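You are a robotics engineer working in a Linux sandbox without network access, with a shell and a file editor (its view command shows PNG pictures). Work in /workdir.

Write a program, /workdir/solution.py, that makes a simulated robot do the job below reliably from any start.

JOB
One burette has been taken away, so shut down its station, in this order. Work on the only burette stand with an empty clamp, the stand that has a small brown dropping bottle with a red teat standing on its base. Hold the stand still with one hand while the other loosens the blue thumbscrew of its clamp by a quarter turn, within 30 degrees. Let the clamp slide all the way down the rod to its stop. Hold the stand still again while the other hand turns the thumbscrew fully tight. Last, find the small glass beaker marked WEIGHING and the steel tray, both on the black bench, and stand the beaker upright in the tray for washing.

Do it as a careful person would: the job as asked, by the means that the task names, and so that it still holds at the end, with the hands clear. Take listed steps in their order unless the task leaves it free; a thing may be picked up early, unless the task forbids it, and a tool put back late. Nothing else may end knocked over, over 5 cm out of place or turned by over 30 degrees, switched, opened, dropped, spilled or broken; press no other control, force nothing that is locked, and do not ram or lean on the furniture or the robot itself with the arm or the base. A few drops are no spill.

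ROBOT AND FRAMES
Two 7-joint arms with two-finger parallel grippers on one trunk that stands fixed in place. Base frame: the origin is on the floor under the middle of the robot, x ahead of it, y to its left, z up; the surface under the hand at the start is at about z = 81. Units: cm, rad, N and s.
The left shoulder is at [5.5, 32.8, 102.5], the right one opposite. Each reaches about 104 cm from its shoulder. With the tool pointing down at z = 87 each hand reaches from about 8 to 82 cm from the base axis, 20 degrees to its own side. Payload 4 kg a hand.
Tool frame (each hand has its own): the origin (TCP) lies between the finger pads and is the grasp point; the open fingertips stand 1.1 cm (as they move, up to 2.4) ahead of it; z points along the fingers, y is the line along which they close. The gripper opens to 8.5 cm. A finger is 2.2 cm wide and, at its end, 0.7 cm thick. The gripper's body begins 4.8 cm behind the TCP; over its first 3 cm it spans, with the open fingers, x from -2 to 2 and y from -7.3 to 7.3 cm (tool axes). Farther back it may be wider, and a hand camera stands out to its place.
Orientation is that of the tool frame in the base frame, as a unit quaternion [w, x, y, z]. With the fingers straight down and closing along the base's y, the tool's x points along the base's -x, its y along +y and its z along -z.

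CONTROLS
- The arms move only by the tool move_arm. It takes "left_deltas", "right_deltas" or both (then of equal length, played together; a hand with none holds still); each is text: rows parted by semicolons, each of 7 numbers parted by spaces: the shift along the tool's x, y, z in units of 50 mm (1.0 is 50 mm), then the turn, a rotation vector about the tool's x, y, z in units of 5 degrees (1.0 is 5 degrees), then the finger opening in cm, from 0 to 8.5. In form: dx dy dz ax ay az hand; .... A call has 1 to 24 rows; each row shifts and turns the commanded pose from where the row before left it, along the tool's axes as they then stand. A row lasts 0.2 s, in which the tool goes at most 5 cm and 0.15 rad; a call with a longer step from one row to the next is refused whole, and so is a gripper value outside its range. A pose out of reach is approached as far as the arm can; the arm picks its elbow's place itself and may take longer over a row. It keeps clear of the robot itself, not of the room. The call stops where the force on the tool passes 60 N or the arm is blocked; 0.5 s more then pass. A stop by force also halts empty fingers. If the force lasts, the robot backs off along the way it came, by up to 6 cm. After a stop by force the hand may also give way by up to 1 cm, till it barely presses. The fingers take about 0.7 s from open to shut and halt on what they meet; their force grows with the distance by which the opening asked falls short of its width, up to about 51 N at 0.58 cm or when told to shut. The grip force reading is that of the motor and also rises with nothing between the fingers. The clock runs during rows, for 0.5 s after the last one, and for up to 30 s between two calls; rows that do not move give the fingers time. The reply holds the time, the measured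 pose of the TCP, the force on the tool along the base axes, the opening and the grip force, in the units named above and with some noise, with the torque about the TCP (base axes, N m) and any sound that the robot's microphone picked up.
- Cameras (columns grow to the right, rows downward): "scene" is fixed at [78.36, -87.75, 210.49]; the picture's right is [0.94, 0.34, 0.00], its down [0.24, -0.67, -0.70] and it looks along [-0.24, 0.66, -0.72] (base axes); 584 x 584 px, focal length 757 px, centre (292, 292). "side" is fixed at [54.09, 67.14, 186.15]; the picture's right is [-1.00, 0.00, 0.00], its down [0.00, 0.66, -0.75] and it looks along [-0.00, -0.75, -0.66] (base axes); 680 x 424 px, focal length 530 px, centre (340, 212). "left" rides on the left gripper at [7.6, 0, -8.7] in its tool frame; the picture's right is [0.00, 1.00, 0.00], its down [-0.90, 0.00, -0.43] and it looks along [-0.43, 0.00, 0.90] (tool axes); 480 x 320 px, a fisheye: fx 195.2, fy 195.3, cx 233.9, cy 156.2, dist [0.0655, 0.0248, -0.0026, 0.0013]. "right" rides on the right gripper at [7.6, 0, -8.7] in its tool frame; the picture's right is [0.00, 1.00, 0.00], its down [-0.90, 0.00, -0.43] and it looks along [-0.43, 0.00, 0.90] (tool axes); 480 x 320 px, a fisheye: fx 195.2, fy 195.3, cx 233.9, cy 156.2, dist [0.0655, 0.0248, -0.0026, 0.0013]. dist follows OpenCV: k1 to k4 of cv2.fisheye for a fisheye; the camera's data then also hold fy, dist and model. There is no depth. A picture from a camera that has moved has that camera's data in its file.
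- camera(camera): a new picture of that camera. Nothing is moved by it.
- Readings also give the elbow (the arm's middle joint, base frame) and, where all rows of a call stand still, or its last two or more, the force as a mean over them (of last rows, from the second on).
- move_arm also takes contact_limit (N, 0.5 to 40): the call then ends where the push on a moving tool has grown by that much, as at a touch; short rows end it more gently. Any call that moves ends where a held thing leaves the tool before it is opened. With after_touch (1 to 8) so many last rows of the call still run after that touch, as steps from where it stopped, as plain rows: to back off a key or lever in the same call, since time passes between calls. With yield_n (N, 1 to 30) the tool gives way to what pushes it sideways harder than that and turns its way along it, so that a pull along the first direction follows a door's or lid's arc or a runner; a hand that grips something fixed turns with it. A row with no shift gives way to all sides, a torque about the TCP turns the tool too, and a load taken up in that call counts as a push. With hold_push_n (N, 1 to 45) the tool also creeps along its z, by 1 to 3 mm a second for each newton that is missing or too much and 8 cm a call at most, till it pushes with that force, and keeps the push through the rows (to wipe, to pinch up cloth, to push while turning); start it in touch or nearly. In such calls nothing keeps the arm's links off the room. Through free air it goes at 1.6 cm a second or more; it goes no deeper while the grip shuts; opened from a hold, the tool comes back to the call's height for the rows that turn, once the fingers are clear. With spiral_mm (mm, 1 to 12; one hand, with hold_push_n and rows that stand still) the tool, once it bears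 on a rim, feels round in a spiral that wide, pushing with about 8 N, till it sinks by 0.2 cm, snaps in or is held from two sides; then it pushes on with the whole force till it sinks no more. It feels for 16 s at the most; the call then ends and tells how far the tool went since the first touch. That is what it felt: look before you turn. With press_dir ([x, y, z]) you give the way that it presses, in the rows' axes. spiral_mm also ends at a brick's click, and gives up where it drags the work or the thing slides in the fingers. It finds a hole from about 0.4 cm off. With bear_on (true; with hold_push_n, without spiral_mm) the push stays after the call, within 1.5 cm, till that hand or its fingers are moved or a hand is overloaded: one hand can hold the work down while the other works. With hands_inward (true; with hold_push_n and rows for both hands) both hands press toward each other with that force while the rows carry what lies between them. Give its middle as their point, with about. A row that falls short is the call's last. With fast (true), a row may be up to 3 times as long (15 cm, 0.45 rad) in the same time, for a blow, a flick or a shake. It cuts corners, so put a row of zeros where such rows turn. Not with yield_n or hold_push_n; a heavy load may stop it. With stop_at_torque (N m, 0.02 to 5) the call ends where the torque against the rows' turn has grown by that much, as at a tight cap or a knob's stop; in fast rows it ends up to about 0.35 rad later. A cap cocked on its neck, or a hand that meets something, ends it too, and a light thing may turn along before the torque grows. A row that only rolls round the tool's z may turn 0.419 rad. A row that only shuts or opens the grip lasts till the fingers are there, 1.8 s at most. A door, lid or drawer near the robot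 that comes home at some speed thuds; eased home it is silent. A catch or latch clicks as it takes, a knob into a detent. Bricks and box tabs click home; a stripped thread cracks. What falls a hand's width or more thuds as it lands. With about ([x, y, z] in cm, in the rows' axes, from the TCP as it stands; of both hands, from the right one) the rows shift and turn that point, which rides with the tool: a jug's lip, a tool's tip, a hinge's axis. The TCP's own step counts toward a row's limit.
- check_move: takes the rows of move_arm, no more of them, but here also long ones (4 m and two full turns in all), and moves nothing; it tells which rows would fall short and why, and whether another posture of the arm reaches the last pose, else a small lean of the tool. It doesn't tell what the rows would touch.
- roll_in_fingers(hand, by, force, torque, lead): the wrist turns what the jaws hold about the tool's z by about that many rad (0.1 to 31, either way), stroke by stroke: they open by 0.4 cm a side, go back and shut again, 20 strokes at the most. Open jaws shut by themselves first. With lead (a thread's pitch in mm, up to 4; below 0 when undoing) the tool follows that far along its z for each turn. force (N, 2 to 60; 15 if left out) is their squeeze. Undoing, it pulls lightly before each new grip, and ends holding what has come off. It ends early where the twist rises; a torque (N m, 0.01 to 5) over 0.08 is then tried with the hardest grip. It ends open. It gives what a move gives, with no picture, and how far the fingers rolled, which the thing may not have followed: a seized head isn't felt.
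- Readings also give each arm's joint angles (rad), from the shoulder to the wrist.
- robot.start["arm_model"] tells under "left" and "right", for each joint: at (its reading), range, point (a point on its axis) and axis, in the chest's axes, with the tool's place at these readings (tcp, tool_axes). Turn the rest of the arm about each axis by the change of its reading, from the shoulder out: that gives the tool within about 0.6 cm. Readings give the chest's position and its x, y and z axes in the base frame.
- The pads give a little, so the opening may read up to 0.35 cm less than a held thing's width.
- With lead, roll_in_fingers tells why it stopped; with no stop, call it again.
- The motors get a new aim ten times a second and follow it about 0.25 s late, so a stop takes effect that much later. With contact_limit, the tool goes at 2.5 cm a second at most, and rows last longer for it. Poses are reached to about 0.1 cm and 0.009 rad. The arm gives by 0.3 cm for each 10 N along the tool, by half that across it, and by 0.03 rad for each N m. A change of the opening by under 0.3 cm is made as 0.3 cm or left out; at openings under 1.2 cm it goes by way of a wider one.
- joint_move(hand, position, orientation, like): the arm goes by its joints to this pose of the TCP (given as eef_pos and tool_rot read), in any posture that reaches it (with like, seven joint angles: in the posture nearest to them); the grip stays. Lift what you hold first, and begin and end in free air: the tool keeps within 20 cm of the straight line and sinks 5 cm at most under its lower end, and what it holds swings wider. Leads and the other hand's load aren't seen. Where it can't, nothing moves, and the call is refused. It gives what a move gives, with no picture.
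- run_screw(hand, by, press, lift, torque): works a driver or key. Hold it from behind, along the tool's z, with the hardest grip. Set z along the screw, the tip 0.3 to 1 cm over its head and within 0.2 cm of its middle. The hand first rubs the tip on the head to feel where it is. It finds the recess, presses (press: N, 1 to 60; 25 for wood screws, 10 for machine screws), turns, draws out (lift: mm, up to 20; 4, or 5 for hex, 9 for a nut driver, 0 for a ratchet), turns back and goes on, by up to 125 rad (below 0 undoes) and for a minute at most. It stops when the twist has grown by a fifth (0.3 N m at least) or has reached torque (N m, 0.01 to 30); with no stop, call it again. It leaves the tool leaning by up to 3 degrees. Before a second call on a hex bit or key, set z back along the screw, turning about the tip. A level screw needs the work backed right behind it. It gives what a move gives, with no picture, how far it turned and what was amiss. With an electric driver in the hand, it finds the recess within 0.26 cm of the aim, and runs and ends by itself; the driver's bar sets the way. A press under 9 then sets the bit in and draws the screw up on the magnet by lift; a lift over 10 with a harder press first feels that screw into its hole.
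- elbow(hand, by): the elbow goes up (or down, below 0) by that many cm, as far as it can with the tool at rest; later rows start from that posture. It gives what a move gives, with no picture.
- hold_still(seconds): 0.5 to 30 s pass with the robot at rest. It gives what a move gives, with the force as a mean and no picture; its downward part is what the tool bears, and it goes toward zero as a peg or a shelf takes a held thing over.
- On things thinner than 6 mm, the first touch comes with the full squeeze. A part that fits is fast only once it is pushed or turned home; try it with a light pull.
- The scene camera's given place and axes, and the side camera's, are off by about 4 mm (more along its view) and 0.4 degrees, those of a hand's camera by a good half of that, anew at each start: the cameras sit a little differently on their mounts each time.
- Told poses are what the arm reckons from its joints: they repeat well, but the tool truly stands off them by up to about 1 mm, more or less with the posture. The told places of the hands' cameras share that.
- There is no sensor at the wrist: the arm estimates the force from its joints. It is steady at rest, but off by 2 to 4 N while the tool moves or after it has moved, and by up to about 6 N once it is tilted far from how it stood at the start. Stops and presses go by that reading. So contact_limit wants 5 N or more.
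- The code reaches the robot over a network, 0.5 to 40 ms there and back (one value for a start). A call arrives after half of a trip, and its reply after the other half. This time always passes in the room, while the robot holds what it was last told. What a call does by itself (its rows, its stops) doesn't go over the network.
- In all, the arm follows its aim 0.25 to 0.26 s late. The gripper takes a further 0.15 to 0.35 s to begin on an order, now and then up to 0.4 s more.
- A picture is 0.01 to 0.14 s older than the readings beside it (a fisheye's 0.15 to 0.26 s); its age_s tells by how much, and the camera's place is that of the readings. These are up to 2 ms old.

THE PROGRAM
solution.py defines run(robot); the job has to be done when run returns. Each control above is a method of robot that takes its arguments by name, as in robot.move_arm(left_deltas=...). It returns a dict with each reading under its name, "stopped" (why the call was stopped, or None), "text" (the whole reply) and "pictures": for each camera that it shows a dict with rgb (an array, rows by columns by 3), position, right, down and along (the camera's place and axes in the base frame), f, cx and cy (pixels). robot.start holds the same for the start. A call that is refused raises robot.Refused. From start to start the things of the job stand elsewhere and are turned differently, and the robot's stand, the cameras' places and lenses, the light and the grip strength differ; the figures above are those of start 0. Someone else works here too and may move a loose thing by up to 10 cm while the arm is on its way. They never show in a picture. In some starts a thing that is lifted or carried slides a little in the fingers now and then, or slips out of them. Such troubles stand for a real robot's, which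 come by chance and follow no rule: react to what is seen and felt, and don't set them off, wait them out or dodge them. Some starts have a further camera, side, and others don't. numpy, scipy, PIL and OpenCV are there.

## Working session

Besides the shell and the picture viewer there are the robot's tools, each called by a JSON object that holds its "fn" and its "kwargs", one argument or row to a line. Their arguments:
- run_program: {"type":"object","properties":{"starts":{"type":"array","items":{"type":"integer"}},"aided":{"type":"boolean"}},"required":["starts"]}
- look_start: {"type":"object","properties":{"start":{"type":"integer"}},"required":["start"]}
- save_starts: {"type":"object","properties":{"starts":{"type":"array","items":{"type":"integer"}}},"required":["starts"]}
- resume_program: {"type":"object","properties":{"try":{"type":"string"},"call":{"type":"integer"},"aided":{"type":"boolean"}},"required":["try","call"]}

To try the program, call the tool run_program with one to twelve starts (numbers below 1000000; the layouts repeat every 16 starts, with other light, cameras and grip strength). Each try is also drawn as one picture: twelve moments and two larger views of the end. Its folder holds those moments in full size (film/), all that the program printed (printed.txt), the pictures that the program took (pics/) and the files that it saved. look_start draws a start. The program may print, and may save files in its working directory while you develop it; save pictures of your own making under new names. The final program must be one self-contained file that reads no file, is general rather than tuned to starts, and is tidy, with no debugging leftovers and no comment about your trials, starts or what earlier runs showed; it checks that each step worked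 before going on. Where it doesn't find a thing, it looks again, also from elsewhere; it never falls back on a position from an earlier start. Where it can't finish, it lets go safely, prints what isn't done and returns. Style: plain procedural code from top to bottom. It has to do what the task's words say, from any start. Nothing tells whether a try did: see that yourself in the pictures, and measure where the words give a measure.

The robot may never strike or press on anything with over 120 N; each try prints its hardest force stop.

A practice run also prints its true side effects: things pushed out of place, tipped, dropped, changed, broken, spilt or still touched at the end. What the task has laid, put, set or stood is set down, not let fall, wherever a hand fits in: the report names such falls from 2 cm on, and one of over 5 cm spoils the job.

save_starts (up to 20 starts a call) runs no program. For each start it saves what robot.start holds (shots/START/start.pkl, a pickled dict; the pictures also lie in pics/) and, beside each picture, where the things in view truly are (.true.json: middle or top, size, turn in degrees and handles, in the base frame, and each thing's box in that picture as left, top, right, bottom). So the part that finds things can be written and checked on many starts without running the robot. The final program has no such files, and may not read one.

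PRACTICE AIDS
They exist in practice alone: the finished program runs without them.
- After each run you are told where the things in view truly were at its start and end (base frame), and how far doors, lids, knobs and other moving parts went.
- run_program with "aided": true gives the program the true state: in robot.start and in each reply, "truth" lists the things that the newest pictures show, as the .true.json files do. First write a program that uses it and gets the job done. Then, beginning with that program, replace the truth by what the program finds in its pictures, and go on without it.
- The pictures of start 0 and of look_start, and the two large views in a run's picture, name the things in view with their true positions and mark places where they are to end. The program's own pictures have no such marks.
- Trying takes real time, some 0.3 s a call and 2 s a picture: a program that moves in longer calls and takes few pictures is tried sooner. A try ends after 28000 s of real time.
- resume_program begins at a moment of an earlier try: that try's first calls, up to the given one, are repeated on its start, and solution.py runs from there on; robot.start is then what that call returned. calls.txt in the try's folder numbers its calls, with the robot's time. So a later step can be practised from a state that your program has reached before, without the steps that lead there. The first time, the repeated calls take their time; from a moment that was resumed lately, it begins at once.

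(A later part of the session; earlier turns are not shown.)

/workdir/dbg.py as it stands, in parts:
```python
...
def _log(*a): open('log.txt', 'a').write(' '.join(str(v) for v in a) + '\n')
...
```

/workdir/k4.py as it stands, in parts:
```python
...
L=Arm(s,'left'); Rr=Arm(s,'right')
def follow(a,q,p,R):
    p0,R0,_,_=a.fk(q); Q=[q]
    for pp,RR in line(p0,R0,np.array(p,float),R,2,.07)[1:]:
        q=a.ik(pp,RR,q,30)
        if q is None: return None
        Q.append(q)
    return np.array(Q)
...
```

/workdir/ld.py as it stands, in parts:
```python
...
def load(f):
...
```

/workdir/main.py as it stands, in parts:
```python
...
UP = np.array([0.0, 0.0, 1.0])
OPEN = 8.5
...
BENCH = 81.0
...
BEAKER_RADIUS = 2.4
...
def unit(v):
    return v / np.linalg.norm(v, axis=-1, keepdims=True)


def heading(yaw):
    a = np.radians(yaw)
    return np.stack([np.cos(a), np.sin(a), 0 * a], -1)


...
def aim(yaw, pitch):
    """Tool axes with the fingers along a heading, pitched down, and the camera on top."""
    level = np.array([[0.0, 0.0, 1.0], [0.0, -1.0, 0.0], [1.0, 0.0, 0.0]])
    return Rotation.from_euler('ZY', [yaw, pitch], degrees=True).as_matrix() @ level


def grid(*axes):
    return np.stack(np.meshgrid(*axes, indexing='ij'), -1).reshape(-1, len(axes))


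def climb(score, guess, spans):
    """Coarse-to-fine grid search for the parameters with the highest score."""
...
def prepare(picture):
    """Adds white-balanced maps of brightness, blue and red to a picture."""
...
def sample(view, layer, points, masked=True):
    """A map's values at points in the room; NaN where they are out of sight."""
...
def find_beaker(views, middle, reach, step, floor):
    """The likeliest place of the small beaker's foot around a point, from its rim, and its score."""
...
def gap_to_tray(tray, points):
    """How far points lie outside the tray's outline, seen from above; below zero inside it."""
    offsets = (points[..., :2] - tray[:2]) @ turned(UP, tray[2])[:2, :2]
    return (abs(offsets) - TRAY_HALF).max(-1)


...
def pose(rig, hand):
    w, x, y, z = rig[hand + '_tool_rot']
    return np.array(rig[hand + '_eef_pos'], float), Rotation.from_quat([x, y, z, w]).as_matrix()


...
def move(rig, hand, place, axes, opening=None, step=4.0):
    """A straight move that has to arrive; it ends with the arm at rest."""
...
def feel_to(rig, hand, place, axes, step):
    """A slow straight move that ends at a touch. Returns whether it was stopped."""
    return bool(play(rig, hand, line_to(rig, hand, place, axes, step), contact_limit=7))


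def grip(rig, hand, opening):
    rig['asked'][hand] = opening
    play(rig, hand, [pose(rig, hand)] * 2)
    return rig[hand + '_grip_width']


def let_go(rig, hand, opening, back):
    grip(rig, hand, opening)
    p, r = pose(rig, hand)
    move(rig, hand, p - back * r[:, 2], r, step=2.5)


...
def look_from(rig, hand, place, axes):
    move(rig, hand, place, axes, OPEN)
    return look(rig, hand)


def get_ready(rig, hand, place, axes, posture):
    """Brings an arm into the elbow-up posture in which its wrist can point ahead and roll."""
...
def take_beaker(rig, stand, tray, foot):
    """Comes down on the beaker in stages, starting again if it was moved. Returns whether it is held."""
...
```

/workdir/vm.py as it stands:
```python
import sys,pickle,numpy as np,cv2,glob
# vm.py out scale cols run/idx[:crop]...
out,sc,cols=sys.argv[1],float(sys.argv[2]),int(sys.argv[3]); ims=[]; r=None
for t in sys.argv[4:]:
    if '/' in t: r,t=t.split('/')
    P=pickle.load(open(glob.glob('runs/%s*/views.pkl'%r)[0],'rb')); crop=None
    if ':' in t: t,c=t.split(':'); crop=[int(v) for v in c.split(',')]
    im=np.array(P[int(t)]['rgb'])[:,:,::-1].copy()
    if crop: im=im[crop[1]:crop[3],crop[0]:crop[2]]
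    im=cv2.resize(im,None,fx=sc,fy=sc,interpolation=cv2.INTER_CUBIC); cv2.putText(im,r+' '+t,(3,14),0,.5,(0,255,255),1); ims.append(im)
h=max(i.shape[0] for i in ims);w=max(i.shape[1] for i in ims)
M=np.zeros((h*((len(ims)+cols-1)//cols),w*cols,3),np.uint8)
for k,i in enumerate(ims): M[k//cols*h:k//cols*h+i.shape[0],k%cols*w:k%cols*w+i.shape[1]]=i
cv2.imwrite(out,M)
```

```bash
cd /workdir
python3 -c "
import pickle
for r in ('019_start37','023_start36'):
    P=pickle.load(open('runs/%s/views.pkl'%r,'rb')); print(P[-1]['truth']['weighing beaker'])
"; python3 vm.py v/a.png 2.6 3 019/13:260,80,400,200 14:170,60,330,220 023/-1:130,60,350,260; cat kin.py; sed -n 1,40p k4.py
```

```text
{'name': 'weighing beaker', 'centre': [65.0, -3.9, 83.3], 'size': [5.0, 5.0, 5.9], 'yaw': -158.0, 'tilt': 87, 'foot_top_z': [79.7, 86.9]}
{'name': 'weighing beaker', 'centre': [39.5, -13.3, 83.7], 'size': [5.0, 5.0, 5.9], 'yaw': -78.0, 'tilt': 89, 'foot_top_z': [80.3, 87.0]}
import numpy as np, pickle
from scipy.spatial.transform import Rotation as Rot
def axrot(a, t):
    K = np.array([[0, -a[2], a[1]], [a[2], 0, -a[0]], [-a[1], a[0], 0]])
    return np.eye(3) + np.sin(t) * K + (1 - np.cos(t)) * K @ K
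class Arm:
    def __init__(s, start, hand):
        m = start['arm_model'][hand]
        s.c = np.array(start['chest position'])
        s.at = np.array(m['at']); s.rng = np.array(m['range'])
        s.pt = np.array(m['point']) + s.c
        s.ax = np.array(m['axis']); s.ax /= np.linalg.norm(s.ax, axis=1)[:, None]
        s.tcp = np.array(m['tcp']) + s.c; s.R = np.array(m['tool_axes']).T
    def fk(s, q):
        R = np.eye(3); t = np.zeros(3); P = []; A = []
        for i in range(7):
            P.append(R @ s.pt[i] + t); A.append(R @ s.ax[i])
            Ri = axrot(s.ax[i], q[i] - s.at[i])
            t = t + R @ (s.pt[i] - Ri @ s.pt[i]); R = R @ Ri
        return R @ s.tcp + t, R @ s.R, np.array(P), np.array(A)
    def ik(s, p, R, q0, it=100):
        q = np.array(q0, float)
        for _ in range(it):
            pc, Rc, P, A = s.fk(q)
            e = np.r_[(p - pc) / 30, Rot.from_matrix(R @ Rc.T).as_rotvec()]
            if np.linalg.norm(e) < 1e-3: return q
            J = np.vstack([np.cross(A, pc - P).T / 30, A.T])
            dq = J.T @ np.linalg.solve(J @ J.T + 1e-3 * np.eye(6), e)
            q = np.clip(q + dq * min(1, .4 / np.abs(dq).max()), s.rng[:, 0], s.rng[:, 1])
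        return None
from kin import *
from lib import *
np.set_printoptions(precision=2,suppress=True,linewidth=190)
s=pickle.load(open('shots/0/start.pkl','rb'))
L=Arm(s,'left'); Rr=Arm(s,'right')
def follow(a,q,p,R):
    p0,R0,_,_=a.fk(q); Q=[q]
    for pp,RR in line(p0,R0,np.array(p,float),R,2,.07)[1:]:
        q=a.ik(pp,RR,q,30)
        if q is None: return None
        Q.append(q)
    return np.array(Q)
def spin(a,q,c,deg):
    p0,R0,_,_=a.fk(q); Q=[q]
    for t in np.linspace(0,deg,20)[1:]:
        M=Rot.from_euler('x',t,degrees=True).as_matrix()
        q=a.ik(c+M@(p0-c),M@R0,q,30)
        if q is None: return None
        Q.append(q)
    return np.array(Q)
if __name__=='__main__':
    print(spin(L,np.array([0.4,0.58,-0.9,0.94,-1.48,-1.54,1.82]),np.array([68,7.6,134.4]),-90)[-1],'real [-0.5 0.38 -1.34 1.4 -1.96 -0.58 0.58]')
    print(follow(Rr,np.array([0.07,0.8,-0.58,1.75,0.24,-0.83,0.25]),[56.66,-17.99,110.02],frame(40,0,0))[-1],'real [-0.64  0.55 -0.61  2.38  0.85 -1.15 -0.01]')
    print(follow(L,np.array([-2.13,-0.18,-1.95,1.43,-0.16,1.65,-1.41]),[44,20,120],frame(0,45,340))[-1],'real [-1.6 0.31 -2.51 1.85 0.87 1.12 -1.45]')
    print(follow(L,np.array([-1.6,0.31,-2.51,1.85,0.87,1.12,-1.45]),[46,7.6,129.4],frame(0,0,0))[-1],'real [-1.43 -0. -2.57 2.07 1.78 1.2 -2.11]')
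```

View /workdir/v/a.png

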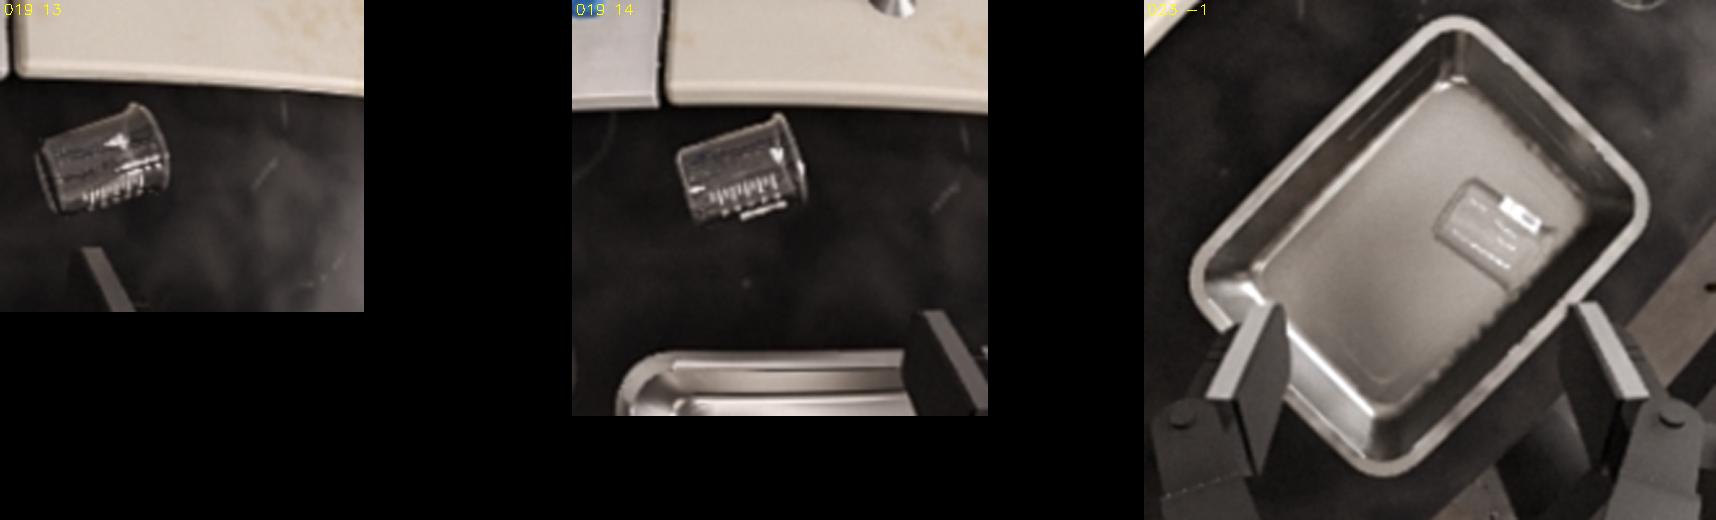

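```bash
cd /workdir && cat > k13.py <<'EOF'
from k4 import *
from main import aim
print(L.rng.T)
q0=follow(L,np.array([0.1,0.9,-1.3,1.7,-1.7,-1.3,1.5]),[44,7,108],aim(0,80))[-1]; print(q0)
def marg(Q): return np.minimum(Q-L.rng[:,0],L.rng[:,1]-Q).min()
for xy in [(32,0),(32,15),(32,30),(45,-10),(45,10),(45,30),(58,-15),(58,5),(58,30),(66,0),(66,30)]:
    ok=[]
    for sg in (1,-1):
        Q=follow(L,q0,[*xy,96],aim(0,90)); last=None
        for yaw in range(0,361,15):
            if Q is None: break
            Q=follow(L,Q[-1],[*xy,96],aim(sg*yaw,90))
            if Q is None or marg(Q)<.05: break
            D=follow(L,Q[-1],[*xy,83.3],aim(sg*yaw,90))
            if D is None or marg(D)<.05: break
            last=sg*yaw
        ok.append(last)
    print(xy,ok)
for xy in [(45,15),(50,10),(50,20),(54,15),(50,30)]:
  for yaw in (-45,-30,-15,0):
    Q=follow(L,q0,[*xy,92],aim(yaw,90)); o=[]
    for p in (115,90,60,40,25,20,60,90,115):
        Q=follow(L,Q[-1],[*xy,85],aim(yaw,p))
        if Q is None: o.append('X%d'%p); break
        o.append('%d:%.2f'%(p,marg(Q)))
    print(xy,yaw,*o)
EOF
python3 k13.py
```

```text
[[-3.05 -2.2  -3.05  0.03 -3.05 -2.04 -3.05]
 [ 3.05  2.2   3.05  2.53  3.05  2.04  3.05]]
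[-0.13  0.72 -1.6   1.44 -2.24 -1.65  1.78]
(32, 0) [255, -90]
(32, 15) [240, -90]
(32, 30) [165, -90]
(45, -10) [285, -75]
(45, 10) [285, -75]
(45, 30) [300, -60]
(58, -15) [None, None]
(58, 5) [300, -45]
(58, 30) [330, -30]
(66, 0) [300, -30]
(66, 30) [330, -15]
(45, 15) -45 115:0.19 90:0.19 60:0.22 X40
(45, 15) -30 115:0.23 90:0.23 60:0.18 X40
(45, 15) -15 115:0.30 90:0.30 60:0.19 X40
(45, 15) 0 115:0.39 90:0.39 60:0.24 40:0.00 X25
(50, 10) -45 115:0.11 90:0.11 60:0.41 40:0.14 25:0.04 20:0.03 60:0.03 90:0.41 115:0.15
(50, 10) -30 115:0.14 90:0.14 60:0.38 40:0.08 X25
(50, 10) -15 115:0.20 90:0.20 60:0.40 40:0.11 X25
(50, 10) 0 115:0.29 90:0.29 60:0.46 40:0.23 25:0.15 20:0.09 60:0.09 90:0.46 115:0.32
(50, 20) -45 115:0.14 90:0.14 60:0.35 40:0.13 25:0.06 20:0.06 60:0.06 90:0.35 115:0.16
(50, 20) -30 115:0.16 90:0.16 60:0.28 40:0.00 X25
(50, 20) -15 115:0.21 90:0.21 60:0.26 X40
(50, 20) 0 115:0.29 90:0.29 60:0.29 40:0.02 X25
(54, 15) -45 115:0.08 90:0.08 60:0.37 40:0.25 25:0.16 20:0.16 60:0.16 90:0.35 115:0.11
(54, 15) -30 115:0.10 90:0.10 60:0.44 40:0.15 25:0.03 20:0.02 60:0.02 90:0.44 115:0.14
(54, 15) -15 115:0.14 90:0.14 60:0.43 40:0.14 25:0.01 X20
(54, 15) 0 115:0.22 90:0.22 60:0.47 40:0.21 25:0.11 20:0.07 60:0.07 90:0.47 115:0.25
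(50, 30) -45 115:0.13 90:0.13 60:0.27 40:0.21 X25
(50, 30) -30 115:0.15 90:0.15 60:0.28 40:0.05 X25
(50, 30) -15 115:0.19 90:0.19 60:0.22 X40
(50, 30) 0 115:0.24 90:0.24 60:0.21 X40
```

```bash
cd /workdir && cat > e23.py <<'EOF'
import glob,pickle,sys,numpy as np,main as M
from main import *
old=M.rim_score
def new(view, rims, masked=True):
    outward = heading(np.arange(0, 360, 15))
    middle, radius = rims[:, None, :3], rims[:, None, 3:]
    blur = np.maximum(np.linalg.norm(middle - view['position'], axis=-1, keepdims=True) * 2.5 / view['f'], 0.2)
    inner, line, outer = [sample(view, 'log', middle + (radius + k * blur) * outward, masked) for k in (-1, 0, 1)]
    s=np.maximum(line - np.maximum(inner, outer), K*(np.minimum(inner, outer) - line))
    return np.nan_to_num(np.clip(s, -0.03, 0.12)).mean(1) / 0.12
K=1
V=[]
for d in sorted(glob.glob('runs/020*')+glob.glob('runs/021*')):
    P=pickle.load(open(d+'/views.pkl','rb'))
    for i,v in enumerate(P):
        b=v['truth'].get('weighing beaker')
        if v['hand']=='left' and b and abs(b['centre'][2]-84.4)<.15:
            w=prepare(v); c=np.array(b['centre']); o=[]; V.append((d,i))
            for f in (old,new):
                rims=grid(c[0]+np.arange(-10,10,.15),c[1]+np.arange(-10,10,.15),[87.0],[2.4]); s=f(w,rims); near=np.linalg.norm(rims[:,:2]-c[:2],axis=1)<.6
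                M.rim_score=f; sc=find_beaker([w],c,[.6,.6],.15,81.4)[1]
                o.append('%.2f(%.2f)/%.2f'%(s[near].max(),sc,s[~near].max()))
            print(d[-2:],i,*o)
EOF
python3 e23.py; python3 vm.py v/a.png 3 4 020_start44/23:170,100,310,240 24:170,100,310,240 020_start51/23:170,100,310,240 24:170,100,310,240
```

```text
43 23 0.60(0.94)/0.23 0.65(0.94)/0.35
44 23 0.03(0.10)/0.23 0.31(0.36)/0.27
44 24 0.66(0.75)/0.15 0.66(0.75)/0.36
45 23 0.40(0.64)/0.24 0.59(0.68)/0.28
46 23 0.41(0.57)/0.22 0.44(0.66)/0.28
47 23 0.85(1.00)/0.18 0.85(1.00)/0.31
48 23 0.27(0.44)/0.22 0.43(0.57)/0.26
49 23 0.74(0.98)/0.18 0.74(0.98)/0.27
50 23 0.66(0.87)/0.22 0.66(0.87)/0.29
51 23 0.01(0.17)/0.27 0.29(0.36)/0.30
51 24 0.50(0.61)/0.21 0.50(0.61)/0.26
52 23 0.17(0.35)/0.24 0.45(0.48)/0.28
52 24 0.35(0.51)/0.21 0.37(0.51)/0.25
19 23 0.29(0.40)/0.25 0.45(0.57)/0.34
30 23 0.25(0.51)/0.22 0.44(0.57)/0.26
34 23 0.18(0.38)/0.26 0.38(0.51)/0.31
34 24 0.59(0.79)/0.11 0.59(0.79)/0.34
36 23 0.07(0.21)/0.20 0.36(0.43)/0.28
36 24 0.80(0.91)/0.15 0.80(0.91)/0.31
37 23 0.43(0.67)/0.19 0.54(0.67)/0.25
40 23 0.54(0.69)/0.20 0.54(0.69)/0.33
```

View /workdir/v/a.png

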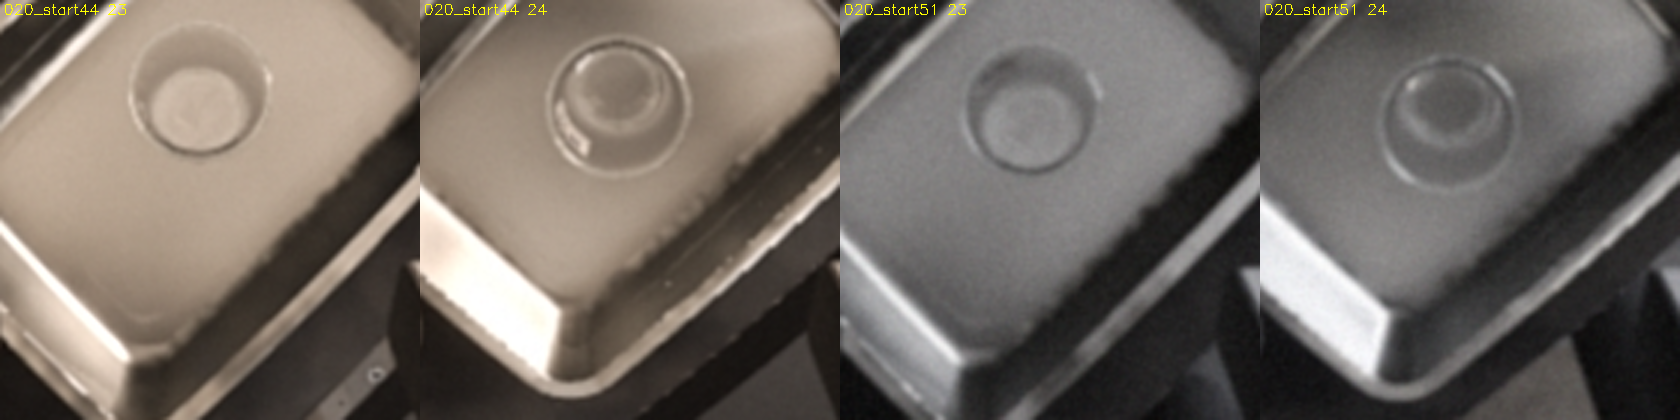

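```bash
cd /workdir && cat > x6.py <<'EOF'

def prologue(robot):
    rig = dict(robot.start, robot=robot); rig['asked'] = {'left': OPEN, 'right': OPEN}
    rig['pad views'] = {'left': [], 'right': []}; rig['mount'] = {'left': np.zeros(3), 'right': np.zeros(3)}
    for t in robot.start['truth']:
        if t['name'] in ('third stand thumbscrew', 'weighing beaker', 'steel tray') and 'top' not in t: _T[t['name']] = t
    get_ready(rig, 'left', [42, 8, 112], aim(-25, 25), [0.6, 0.2, -0.4, 2.2, -1.0, -0.7, 0.8])
    get_ready(rig, 'right', [45, -16, 116], aim(20, 28), [0.3, 0.3, -0.6, 2.2, -0.8, -0.7, 0.8])
    move(rig, 'right', [46, -44, 126], aim(30, 30), OPEN)
    move(rig, 'left', [47, 3, 108], aim(-35, 25), OPEN)
    move(rig, 'left', [44, 5, 108], aim(-35, 80))
    look_from(rig, 'left', [44, 7, 108], aim(0, 80))
    s = _T['third stand thumbscrew']['centre']
    stand = {'yaw': 0.0, 'front': np.array([s[0] - 3, s[1], 82.8])}
    return rig, stand, np.array([*_T['steel tray']['centre'][:2], 90.])

def lay(rig, stand, tray, spot, yaw):
    take_beaker(rig, dict(stand), tray, np.array([*_T['weighing beaker']['centre'][:2], 81.]))
    p, r = pose(rig, 'left'); move(rig, 'left', p + 4 * UP, r)
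    move(rig, 'left', [*spot, 88], aim(0, 45)); feel_to(rig, 'left', np.array([*spot, 83.5]), aim(0, 45), .4)
    return

def run(robot):
    try:
        rig, stand, tray = prologue(robot)
        b = np.array(_T['weighing beaker']['centre']); ax = aim(0, 62) if b[0] > 44 else aim(45, 62)
        move(rig, 'left', b - 9 * ax[:, 2], ax, 7); move(rig, 'left', b, ax, step=2); grip(rig, 'left', 0)
        move(rig, 'left', b + 4 * UP, ax); s = np.array([stand['front'][0] - 16, stand['front'][1] + 4, 0])
        move(rig, 'left', s + 88 * UP, aim(30, 62)); move(rig, 'left', s + 84.1 * UP, aim(30, 62), step=1)
        grip(rig, 'left', 5.6); move(rig, 'left', s + 84.1 * UP, aim(30, 35)); grip(rig, 'left', 0)
        move(rig, 'left', s + 87 * UP, aim(30, 35)); move(rig, 'left', s + 87 * UP, aim(30, 122))
        feel_to(rig, 'left', s + 83 * UP, aim(30, 122), .3); let_go(rig, 'left', 6.5, 7)
        mouth = 30
        for k, (dx, dy, new) in enumerate(((0, 0, 130), (-10, 6, 200), (4, -4, 300), (-6, 14, 70), (0, 0, 0))):
            for side in (-19, 0, 19): look_from(rig, 'left', [41, 5 + side, 108], aim(0, 80))
            c = np.array(_T['weighing beaker']['centre']); yaw = (mouth + 15) % 180 - 15
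            _log('LY', len(_V), c, _T['weighing beaker']['tilt'], mouth)
            for back in (14, 7): look_from(rig, 'left', c + back * UP, aim(yaw, 90))
            if k == 4: break
            c = np.array(_T['weighing beaker']['centre'])
            move(rig, 'left', c + 7 * UP, aim(yaw, 90), 7); move(rig, 'left', c + .3 * UP, aim(yaw, 90), step=1.5); grip(rig, 'left', 0)
            move(rig, 'left', c + 4 * UP, aim(yaw, 90)); y2 = yaw + (new - mouth + 180) % 360 - 180
            for y in np.linspace(yaw, y2, 3)[1:]: move(rig, 'left', s + [dx, dy, 87.3], aim(y, 90))
            feel_to(rig, 'left', s + [dx, dy, 83], aim(y2, 90), .4); let_go(rig, 'left', 6.5, 10); mouth = new
            move(rig, 'left', s + [dx, dy, 100], aim(y2 / 2, 90))
    finally: pickle.dump(_V, open('views.pkl', 'wb'))
EOF
cat main.py dbg.py x6.py > solution.py
```

```text
(no output)
```

{"fn": "run_program", "kwargs": {
  "starts": [19,44],
  "aided": true
}}

```text
start 19: the program ran to its end; ended at 202 s after 113 calls; force stops 0; side effects: weighing beaker tipped; picture: runs/024_start19/film.png
truly, at the start (base frame, cm): burette stand middle [78.2, 15.6, 111.9], turned -90.0 degrees; third stand thumbscrew middle [73.0, 17.6, 134.4], turned to 0.0 degrees (shut 0.0, open 180.0); third stand burette clamp middle [76.5, 16.8, 134.4], slid to -0.0 (shut 0.0, open 43.0); weighing beaker middle [46.6, 22.0, 84.0], turned 76.0 degrees; steel tray top [47.0, -10.0, 81.3], turned -90.0 degrees; small glass funnel middle [50.0, -35.0, 86.1], turned -90.0 degrees; steel tray middle [47.0, -10.0, 83.1], turned -90.0 degrees; upturned acid burette clamp lever middle [73.9, -25.0, 134.4], turned to -0.5 degrees (shut 0.0, open 35.0); third stand free clamp lever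 middle [74.0, 23.1, 134.4], turned to -12.0 degrees (shut 0.0, open 35.0); acid burette stopcock middle [71.6, 61.2, 119.9], turned to 0.0 degrees (shut 0.0, open 90.0); fourth stand thumbscrew middle [73.0, -16.6, 134.1], turned to -0.0 degrees (shut 0.0, open 180.0); alkali burette clamp lever middle [73.9, 44.2, 136.7], turned to -0.5 degrees (shut 0.0, open 35.0)
truly, at the end (base frame, cm): burette stand middle [78.2, 15.6, 111.9], turned -90.0 degrees; third stand thumbscrew middle [73.0, 17.6, 134.4], turned to 0.0 degrees (shut 0.0, open 180.0); third stand burette clamp middle [76.5, 16.8, 134.4], slid to -0.0 (shut 0.0, open 43.0); weighing beaker middle [48.0, 35.5, 83.3], turned 159.0 degrees; steel tray top [47.0, -10.0, 81.3], turned -90.0 degrees; burette stand middle [78.2, 50.1, 111.9], turned -90.0 degrees; upturned acid burette clamp lever middle [73.9, -25.0, 134.4], turned to -0.5 degrees (shut 0.0, open 35.0); dropper middle [80.8, 20.6, 90.8], turned -120.0 degrees; dropping bottle middle [80.8, 20.6, 88.0], turned -120.0 degrees; upturned acid burette middle [74.0, -28.7, 147.0], turned 91.0 degrees; conical flask middle [63.8, 69.0, 88.1], turned -90.0 degrees; fourth stand thumbscrew middle [73.0, -16.6, 134.1], turned to -0.0 degrees (shut 0.0, open 180.0); beaker middle [85.3, -35.8, 116.7], turned -122.0 degrees; fourth stand burette clamp middle [76.5, -16.7, 134.1], slid to 0.0 (shut 0.0, open 42.0); small glass funnel middle [50.0, -35.0, 86.1], turned -90.0 degrees; reagent bottle middle [87.6, -29.9, 123.5], turned -136.0 degrees
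truly, parts that move: third stand thumbscrew turns from 0 (shut) to 180 (open) degrees: 0 at the start, 0 to 0 on the way, 0 at the end; third stand burette clamp slides from 0 (shut) to 430 (open) mm: -0 at the start, -0 to -0 on the way, -0 at the end; upturned acid burette clamp lever turns from 0 (shut) to 35 (open) degrees: -0.5 at the start, -0.5 to -0.5 on the way, -0.5 at the end; third stand free clamp lever turns from 0 (shut) to 35 (open) degrees: -12 at the start, -12 to -12 on the way, -12 at the end; acid burette stopcock turns from 0 (shut) to 90 (open) degrees: 0 at the start, 0 to 0 on the way, 0 at the end; fourth stand thumbscrew turns from 0 (shut) to 180 (open) degrees: -0 at the start, -0 to -0 on the way, -0 at the end; alkali burette clamp lever turns from 0 (shut) to 35 (open) degrees: -0.5 at the start, -0.5 to -0.5 on the way, -0.5 at the end; upturned alkali burette clamp lever turns from 0 (shut) to 35 (open) degrees: -12 at the start, -12 to -12 on the way, -12 at the end

start 44: the program ran to its end; ended at 197 s after 113 calls; force stops 0; side effects: weighing beaker tipped; picture: runs/024_start44/film.png
truly, at the start (base frame, cm): burette stand middle [68.2, 5.6, 111.9], turned -90.0 degrees; third stand thumbscrew middle [63.0, 7.6, 134.4], turned to 0.0 degrees (shut 0.0, open 180.0); third stand burette clamp middle [66.5, 6.8, 134.4], slid to -0.0 (shut 0.0, open 43.0); weighing beaker middle [54.5, 0.6, 84.0], turned 154.0 degrees; steel tray top [37.0, -20.0, 81.3], turned -90.0 degrees; acid burette stopcock middle [61.6, 51.2, 119.9], turned to 0.0 degrees (shut 0.0, open 90.0); small glass funnel middle [40.0, -45.0, 86.1], turned -90.0 degrees; steel tray middle [37.0, -20.0, 83.1], turned -90.0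 degrees; fourth stand thumbscrew middle [63.0, -26.6, 134.1], turned to -0.0 degrees (shut 0.0, open 180.0); upturned acid burette clamp lever middle [63.9, -35.0, 134.4], turned to -0.5 degrees (shut 0.0, open 35.0); alkali burette clamp lever middle [63.9, 34.2, 136.7], turned to -0.5 degrees (shut 0.0, open 35.0); second stand thumbscrew middle [63.0, 41.3, 136.7], turned to 0.0 degrees (shut 0.0, open 180.0); fourth stand burette clamp middle [66.5, -26.7, 134.1], slid to 0.0 (shut 0.0, open 42.0); amber alkali burette clamp lever middle [63.9, -18.7, 133.9], turned to -0.5 degrees (shut 0.0, open 35.0); second stand burette clamp middle [66.5, 41.4, 136.7], slid to 0.0 (shut 0.0, open 45.0); acid burette clamp lever middle [63.9, 48.8, 136.6], turned to -0.6 degrees (shut 0.0, open 35.0)
truly, at the end (base frame, cm): burette stand middle [68.2, 5.6, 111.9], turned -90.0 degrees; third stand thumbscrew middle [63.0, 7.6, 134.4], turned to 0.0 degrees (shut 0.0, open 180.0); third stand burette clamp middle [66.5, 6.8, 134.4], slid to -0.0 (shut 0.0, open 43.0); weighing beaker middle [38.1, 25.8, 83.3], turned 163.0 degrees; steel tray top [37.0, -20.0, 81.3], turned -90.0 degrees; upturned acid burette clamp lever middle [63.9, -35.0, 134.4], turned to -0.5 degrees (shut 0.0, open 35.0); fourth stand thumbscrew middle [63.0, -26.6, 134.1], turned to -0.0 degrees (shut 0.0, open 180.0); upturned acid burette middle [64.0, -38.7, 147.0], turned 91.0 degrees; fourth stand burette clamp middle [66.5, -26.7, 134.1], slid to 0.0 (shut 0.0, open 42.0); beaker middle [75.3, -45.8, 116.7], turned -122.0 degrees; amber alkali burette clamp lever middle [63.9, -18.7, 133.9], turned to -0.5 degrees (shut 0.0, open 35.0); reagent bottle middle [77.6, -39.9, 123.5], turned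 -136.0 degrees; bottle cap middle [77.6, -39.9, 132.2], turned -136.0 degrees; burette stand middle [68.2, 40.1, 111.9], turned -90.0 degrees; amber alkali burette middle [64.0, -17.9, 139.9], turned 89.0 degrees; dropper middle [70.8, 10.6, 90.8], turned -120.0 degrees
truly, parts that move: third stand thumbscrew turns from 0 (shut) to 180 (open) degrees: 0 at the start, 0 to 0 on the way, 0 at the end; third stand burette clamp slides from 0 (shut) to 430 (open) mm: -0 at the start, -0 to -0 on the way, -0 at the end; acid burette stopcock turns from 0 (shut) to 90 (open) degrees: 0 at the start, 0 to 0 on the way, 0 at the end; fourth stand thumbscrew turns from 0 (shut) to 180 (open) degrees: -0 at the start, -0 to -0 on the way, -0 at the end; upturned acid burette clamp lever turns from 0 (shut) to 35 (open) degrees: -0.5 at the start, -0.5 to -0.5 on the way, -0.5 at the end; alkali burette clamp lever turns from 0 (shut) to 35 (open) degrees: -0.5 at the start, -0.5 to -0.5 on the way, -0.5 at the end; second stand thumbscrew turns from 0 (shut) to 180 (open) degrees: 0 at the start, 0 to 0 on the way, 0 at the end; fourth stand burette clamp slides from 0 (shut) to 420 (open) mm: 0 at the start, 0 to 0 on the way, 0 at the end
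```

```bash
cd /workdir && grep -h "^LY" runs/024*/log.txt; tail -n2 runs/024*/log.txt | cut -c1-200
```

```text
LY 4 [53.9 21.6 83.3] 89 30
LY 9 [54.  21.5 83.3] 89 130
LY 14 [43.9 27.5 83.3] 89 200
LY 19 [58.1 17.6 83.3] 89 300
LY 24 [48.  35.5 83.3] 89 70
LY 4 [43.8 11.7 83.3] 89 30
LY 9 [44.1 11.5 83.3] 89 130
LY 14 [34.  17.8 83.3] 89 200
LY 19 [48.   7.6 83.3] 89 300
LY 24 [38.1 25.8 83.3] 89 70
==> runs/024_start19/log.txt <==
l t=201.7 n=4 p=[47.96 35.46 90.27] z=[-0.  0. -1.] e=[-0.04 -0.04 -0.03] 0.002 F=[0.1, 0.1, -0.1] M=[0.0, 0.11, -0.01] w=8.50 q=[-0.8  0.9 -1.3  1.8 -2.3 -1.3  1.1]   
PIC 25 left [([73.0, 17.6, 134.4], 0.0), ([48.0, 35.5, 83.3], 89), ([47.0, -10.0, 83.1], 0)]

==> runs/024_start44/log.txt <==
l t=197.5 n=4 p=[38.11 25.76 90.25] z=[-0.01  0.   -1.  ] e=[ 0.01 -0.04 -0.05] 0.006 F=[0.5, -1.2, 0.6] M=[0.19, 0.18, 0.15] w=8.52 q=[-0.7  0.6 -1.2  2.1 -2.5 -1.   1. ]   
PIC 25 left [([63.0, 7.6, 134.4], 0.0), ([38.1, 25.8, 83.3], 89), ([37.0, -20.0, 83.1], 0)]
```

```bash
cd /workdir && cat > e24.py <<'EOF'
import glob,pickle,sys,re,time,numpy as np,main as M
from main import *
np.set_printoptions(precision=2,suppress=True,linewidth=200)
RB,TB,TR,RS=2.05,-2.7,2.75,2.15
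def lying_score(view, tries, parts=False):
    """How much of the outline of each lying beaker (x, y, heading of its mouth) shows as bright lines."""
    axis = heading(tries[:, 2:])
    middle = tries[:, None] * [1, 1, 0] + (BENCH + 2.3) * UP
    a = np.radians(np.arange(0, 360, 30))[:, None]
    out = np.cos(a) * UP + np.sin(a) * np.cross(axis, UP)
    sight = unit(middle - view['position'])
    side = unit(np.cross(sight, axis))
    blur = np.maximum(np.linalg.norm(middle - view['position'], axis=-1, keepdims=True) * 2.5 / view['f'], 0.2)
    rim, across = middle + TR * axis + BEAKER_RADIUS * out, unit(np.cross(np.cross(out, axis), sight))
    before, line, after = [sample(view, 'log', rim + k * blur * across) for k in (-1, 0, 1)]
    steps = [line - np.maximum(before, after)]
    for s in (side, -side):
        wall = middle + RS * s + np.linspace(-2.2, 1.8, 5)[:, None] * axis
        steps.append(sample(view, 'log', wall - blur * s/2) - sample(view, 'log', wall + blur * s))
    r=[np.nan_to_num(np.clip(s, -0.03, 0.12)).mean(1) / 0.12 for s in steps]
    return r if parts else (r[0]*2+np.minimum(r[1],r[2]))/3
def find_lying(views, middle, reach, step):
    sc=lambda t: np.mean([lying_score(v,t) for v in views],0)
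    xs, ys = [np.arange(m - r, m + r, step) for m, r in zip(middle, reach)]
    tries=[grid(xs,ys,[a]) for a in range(0,360,15)]
    s=np.concatenate([sc(t) for t in tries]); T=np.vstack(tries)
    return T,s,sc
if __name__=='__main__':
  for d in sorted(glob.glob('runs/024*')):
    P=pickle.load(open(d+'/views.pkl','rb'))
    for l in open(d+'/log.txt'):
        if l.startswith('LY'):
            i=int(l.split()[1]); mouth=int(l.split()[-1]); c=np.array(P[i]['truth']['weighing beaker']['centre']); o=[]
            for idx,mid,reach,step in (((i-3,i-2,i-1),[47,12],[22,38],.5),((i,),c,[6,6],.25),((i+1,),c,[6,6],.25)):
                V=[prepare(P[k]) for k in idx]; t0=time.time()
                T,s,sc=find_lying(V,mid,reach,step); near=np.linalg.norm(T[:,:2]-c[:2],axis=1)<1.5; right=np.cos(np.radians(T[:,2]-mouth))>.7
                f=lambda m: climb(sc,T[m][s[m].argmax()],[step,step,10])
                b,v=f(near&right)
                o.append('%s %d %.2f(%.2f) flip %.2f far %.2f(%.2f)'%(np.round(b[:2]-c[:2],1),b[2]-mouth,v,s[near&right].max(),f(near&~right)[1],f(~near)[1],s[~near].max()))
            print(d[-2:],' | '.join(o))
EOF
time python3 e24.py; python3 vm.py v/a.png 2.4 5 024_start19/4:160,110,310,260 9:160,110,310,260 14:160,110,310,260 19:160,110,310,260 24:160,110,310,260 024_start44/4:160,110,310,260 9:160,110,310,260 14:160,110,310,260 19:160,110,310,260 24:160,110,310,260
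```

```text
19 [0.  0.1] -1 0.73(0.51) flip 0.44 far 0.51(0.43) | [-0.1  0. ] 0 0.72(0.45) flip 0.61 far 0.65(0.62) | [-0.  0.] 0 0.72(0.56) flip 0.41 far 0.47(0.46)
19 [0.  0.1] 0 0.64(0.52) flip 0.54 far 0.36(0.30) | [-0. -0.] 0 0.81(0.37) flip 0.48 far 0.71(0.45) | [0. 0.] 0 0.97(0.43) flip 0.48 far 0.45(0.38)
19 [ 0. -0.] -5 0.57(0.50) flip 0.32 far 0.40(0.37) | [0.  0.6] -43 0.35(0.28) flip 0.45 far 0.54(0.44) | [-1.1 -0.3] -21 0.28(0.18) flip 0.37 far 0.46(0.38)
19 [-0.1  0.2] 0 0.72(0.56) flip 0.43 far 0.37(0.36) | [-0.1  0.1] -5 0.55(0.33) flip 0.57 far 0.81(0.61) | [-0.   0.1] 0 0.63(0.40) flip 0.45 far 0.49(0.48)
19 [-0.1  0.1] 0 0.59(0.43) flip 0.46 far 0.36(0.33) | [-0.  0.] -1 0.68(0.39) flip 0.54 far 0.50(0.48) | [-0.  0.] 0 0.72(0.39) flip 0.33 far 0.41(0.41)
44 [-0.2 -0.3] 0 0.58(0.54) flip 0.31 far 0.59(0.47) | [-0.2 -0.3] 0 0.78(0.62) flip 0.54 far 0.68(0.61) | [-0.2 -0.2] 0 0.79(0.50) flip 0.41 far 0.40(0.35)
44 [-0.3 -0.5] 4 0.52(0.40) flip 0.36 far 0.58(0.52) | [-0.3 -0.5] 0 0.62(0.48) flip 0.39 far 0.46(0.36) | [-0.  -0.1] 0 1.00(0.47) flip 0.40 far 0.50(0.30)
44 [ 0.1 -0.5] -15 0.34(0.29) flip 0.31 far 0.57(0.45) | [ 0.  -0.5] -1 0.45(0.36) flip 0.50 far 0.59(0.40) | [ 0.  -0.5] -5 0.34(0.32) flip 0.48 far 0.29(0.24)
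44 [-0.3 -0.2] 0 0.72(0.63) flip 0.38 far 0.67(0.49) | [-0.1 -0. ] 0 0.64(0.46) flip 0.62 far 0.43(0.40) | [-0.  0.] 0 0.57(0.48) flip 0.35 far 0.39(0.35)
44 [-0.4 -0.4] -3 0.61(0.43) flip 0.34 far 0.57(0.52) | [ 0.1 -0.4] 0 0.77(0.41) flip 0.37 far 0.41(0.37) | [-0.1 -0.3] 0 0.83(0.33) flip 0.39 far 0.48(0.30)
real	0m49.706s
user	0m41.984s
sys	0m9.059s
```

View /workdir/v/a.png

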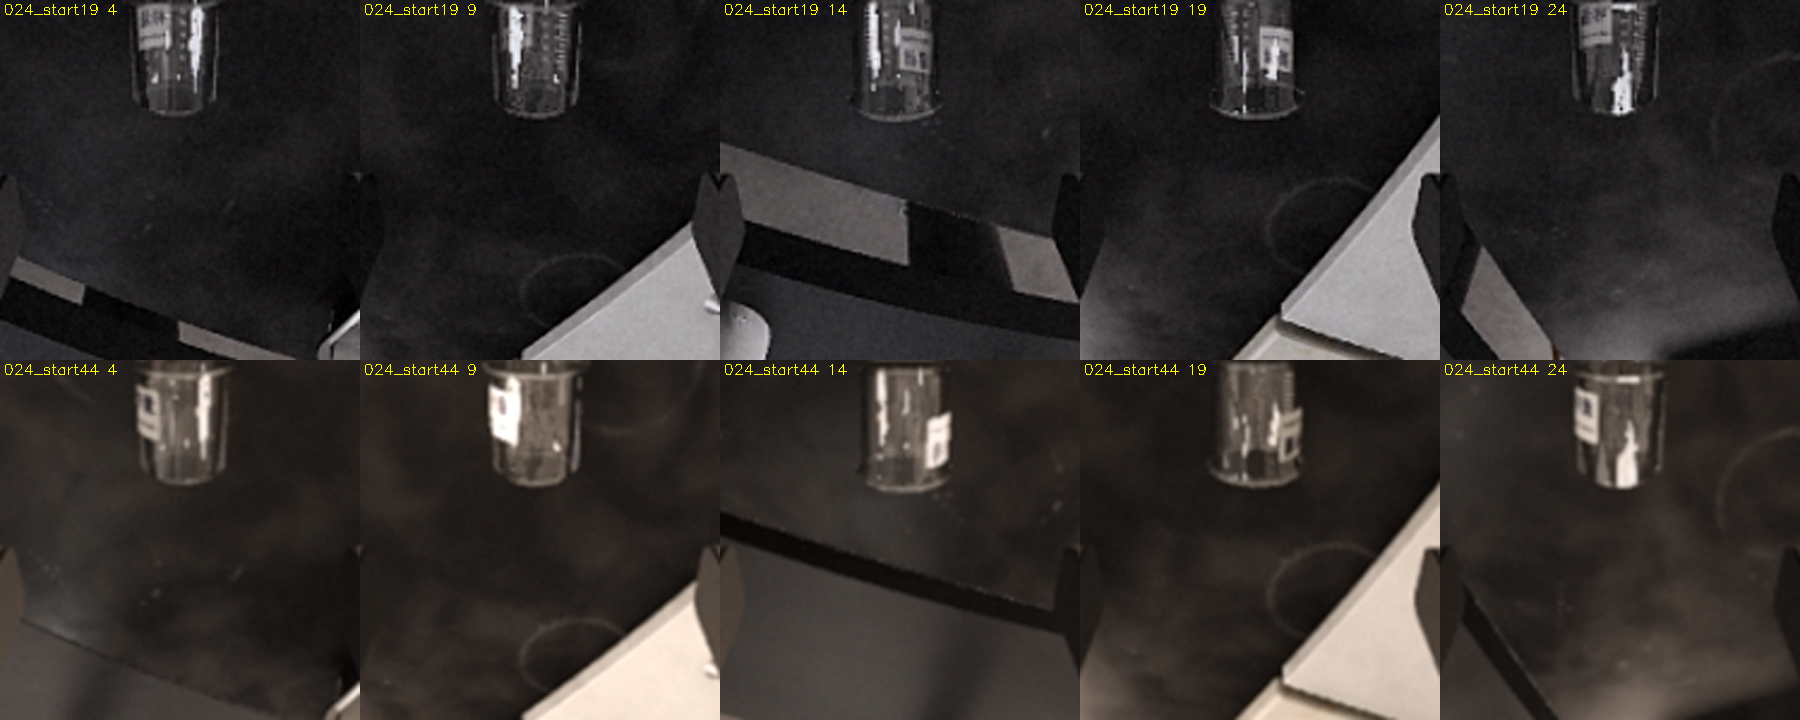

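```bash
cd /workdir && cat > e25.py <<'EOF'
import glob,pickle,sys,re,time,numpy as np,main as M,e24
from main import *
np.set_printoptions(precision=2,suppress=True,linewidth=200)
def blob(views,pts):
    ring=heading(np.arange(0,360,30))
    def one(v):
        inner=np.concatenate([sample(v,'log',pts[:,None]+r*ring) for r in (.7,1.5)],1)
        outer=sample(v,'log',pts[:,None]+4.4*ring)
        hi=np.sort(outer,1)[:,8]
        return np.nan_to_num(np.clip(inner-hi[:,None],-.1,.3)).mean(1)/.3
    return np.mean([one(v) for v in views],0)
for d in sorted(glob.glob('runs/024*')):
    P=pickle.load(open(d+'/views.pkl','rb'))
    for l in open(d+'/log.txt'):
        if l.startswith('LY'):
            i=int(l.split()[1]); mouth=int(l.split()[-1]); T=P[i]['truth']; c=np.array(T['weighing beaker']['centre'])
            V=[prepare(P[k]) for k in range(i-3,i+2)]
            pts=grid(np.arange(26,69,.5),np.arange(-26,50,.5),[83.3]); tray=np.array([*T['steel tray']['centre'][:2],90])
            pts=pts[(gap_to_tray(tray,pts)>2)&(pts[:,0]<T['third stand thumbscrew']['centre'][0]-5)]
            s=blob(V[:3],pts); near=np.linalg.norm(pts-c,axis=1)<3.5
            up=find_beaker(V[:3],[47,12],[22,38],.3,81)[1]
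            print(d[-2:],'blob %.2f'%s[near].max(),(pts[near][s[near].argmax()]-c)[:2],'far %.2f'%s[~near].max(),pts[~near][s[~near].argmax()][:2],'upright %.2f'%up,end=' | ')
            t=np.array([[c[0],c[1],mouth]]); 
            for m in (mouth,mouth+180):
                b,v=climb(lambda t:np.mean([e24.lying_score(w,t) for w in V],0),[c[0],c[1],m],[.5,.5,8])
                print('%.2f'%v,np.array([e24.lying_score(w,b[None],True)[0][0] for w in V]),end=' ')
            print()
EOF
python3 e25.py
```

```text
19 blob 1.00 [-0.9 -0.6] far 0.79 [57.  23.5] upright 0.15 | 0.64 [0.74 0.58 0.47 0.51 0.57] 0.34 [ 0.34 -0.04  0.12  0.14  0.13] 
19 blob 1.00 [-1.   1.5] far 0.60 [53. 25.] upright 0.21 | 0.71 [0.58 0.48 0.18 0.63 0.93] 0.40 [0.42 0.44 0.07 0.27 0.  ] 
19 blob 1.00 [-1.4 -0.5] far 0.56 [62.  8.] upright 0.19 | 0.38 [0.21 0.55 0.12 0.4  0.2 ] 0.27 [ 0.11 -0.11  0.15  0.44  0.28] 
19 blob 1.00 [-0.1 -0.1] far 0.54 [50. 11.] upright 0.19 | 0.56 [0.53 0.52 0.45 0.4  0.6 ] 0.34 [-0.08  0.07  0.28  0.31  0.32] 
19 blob 1.00 [ 0.  -0.5] far 0.65 [47.5 32. ] upright 0.19 | 0.56 [0.17 0.57 0.36 0.69 0.68] 0.22 [-0.08  0.13 -0.16  0.05 -0.04] 
44 blob 1.00 [-0.8 -0.7] far 0.59 [41.5  9. ] upright 0.08 | 0.62 [0.22 0.58 0.17 0.65 0.56] 0.29 [-0.15 -0.17 -0.02  0.01  0.05] 
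44 blob 1.00 [-1.6  0. ] far 0.59 [53. -2.] upright 0.08 | 0.55 [0.09 0.31 0.34 0.58 0.94] 0.29 [ 0.43 -0.05 -0.04 -0.08 -0.13] 
44 blob 1.00 [-0.5 -1.3] far 0.60 [53.  -1.5] upright 0.10 | 0.33 [-0.    0.24  0.09  0.21  0.11] 0.28 [-0.1  -0.11 -0.    0.34  0.28] 
44 blob 1.00 [-0.5 -0.1] far 0.60 [54. -2.] upright 0.12 | 0.60 [0.42 0.81 0.2  0.54 0.41] 0.41 [-0.01 -0.16  0.29  0.44  0.3 ] 
44 blob 1.00 [-0.6 -1.3] far 0.61 [36.5 22.5] upright 0.09 | 0.42 [0.12 0.15 0.72 0.67 0.51] 0.22 [ 0.13  0.23 -0.01 -0.18 -0.21] 
```

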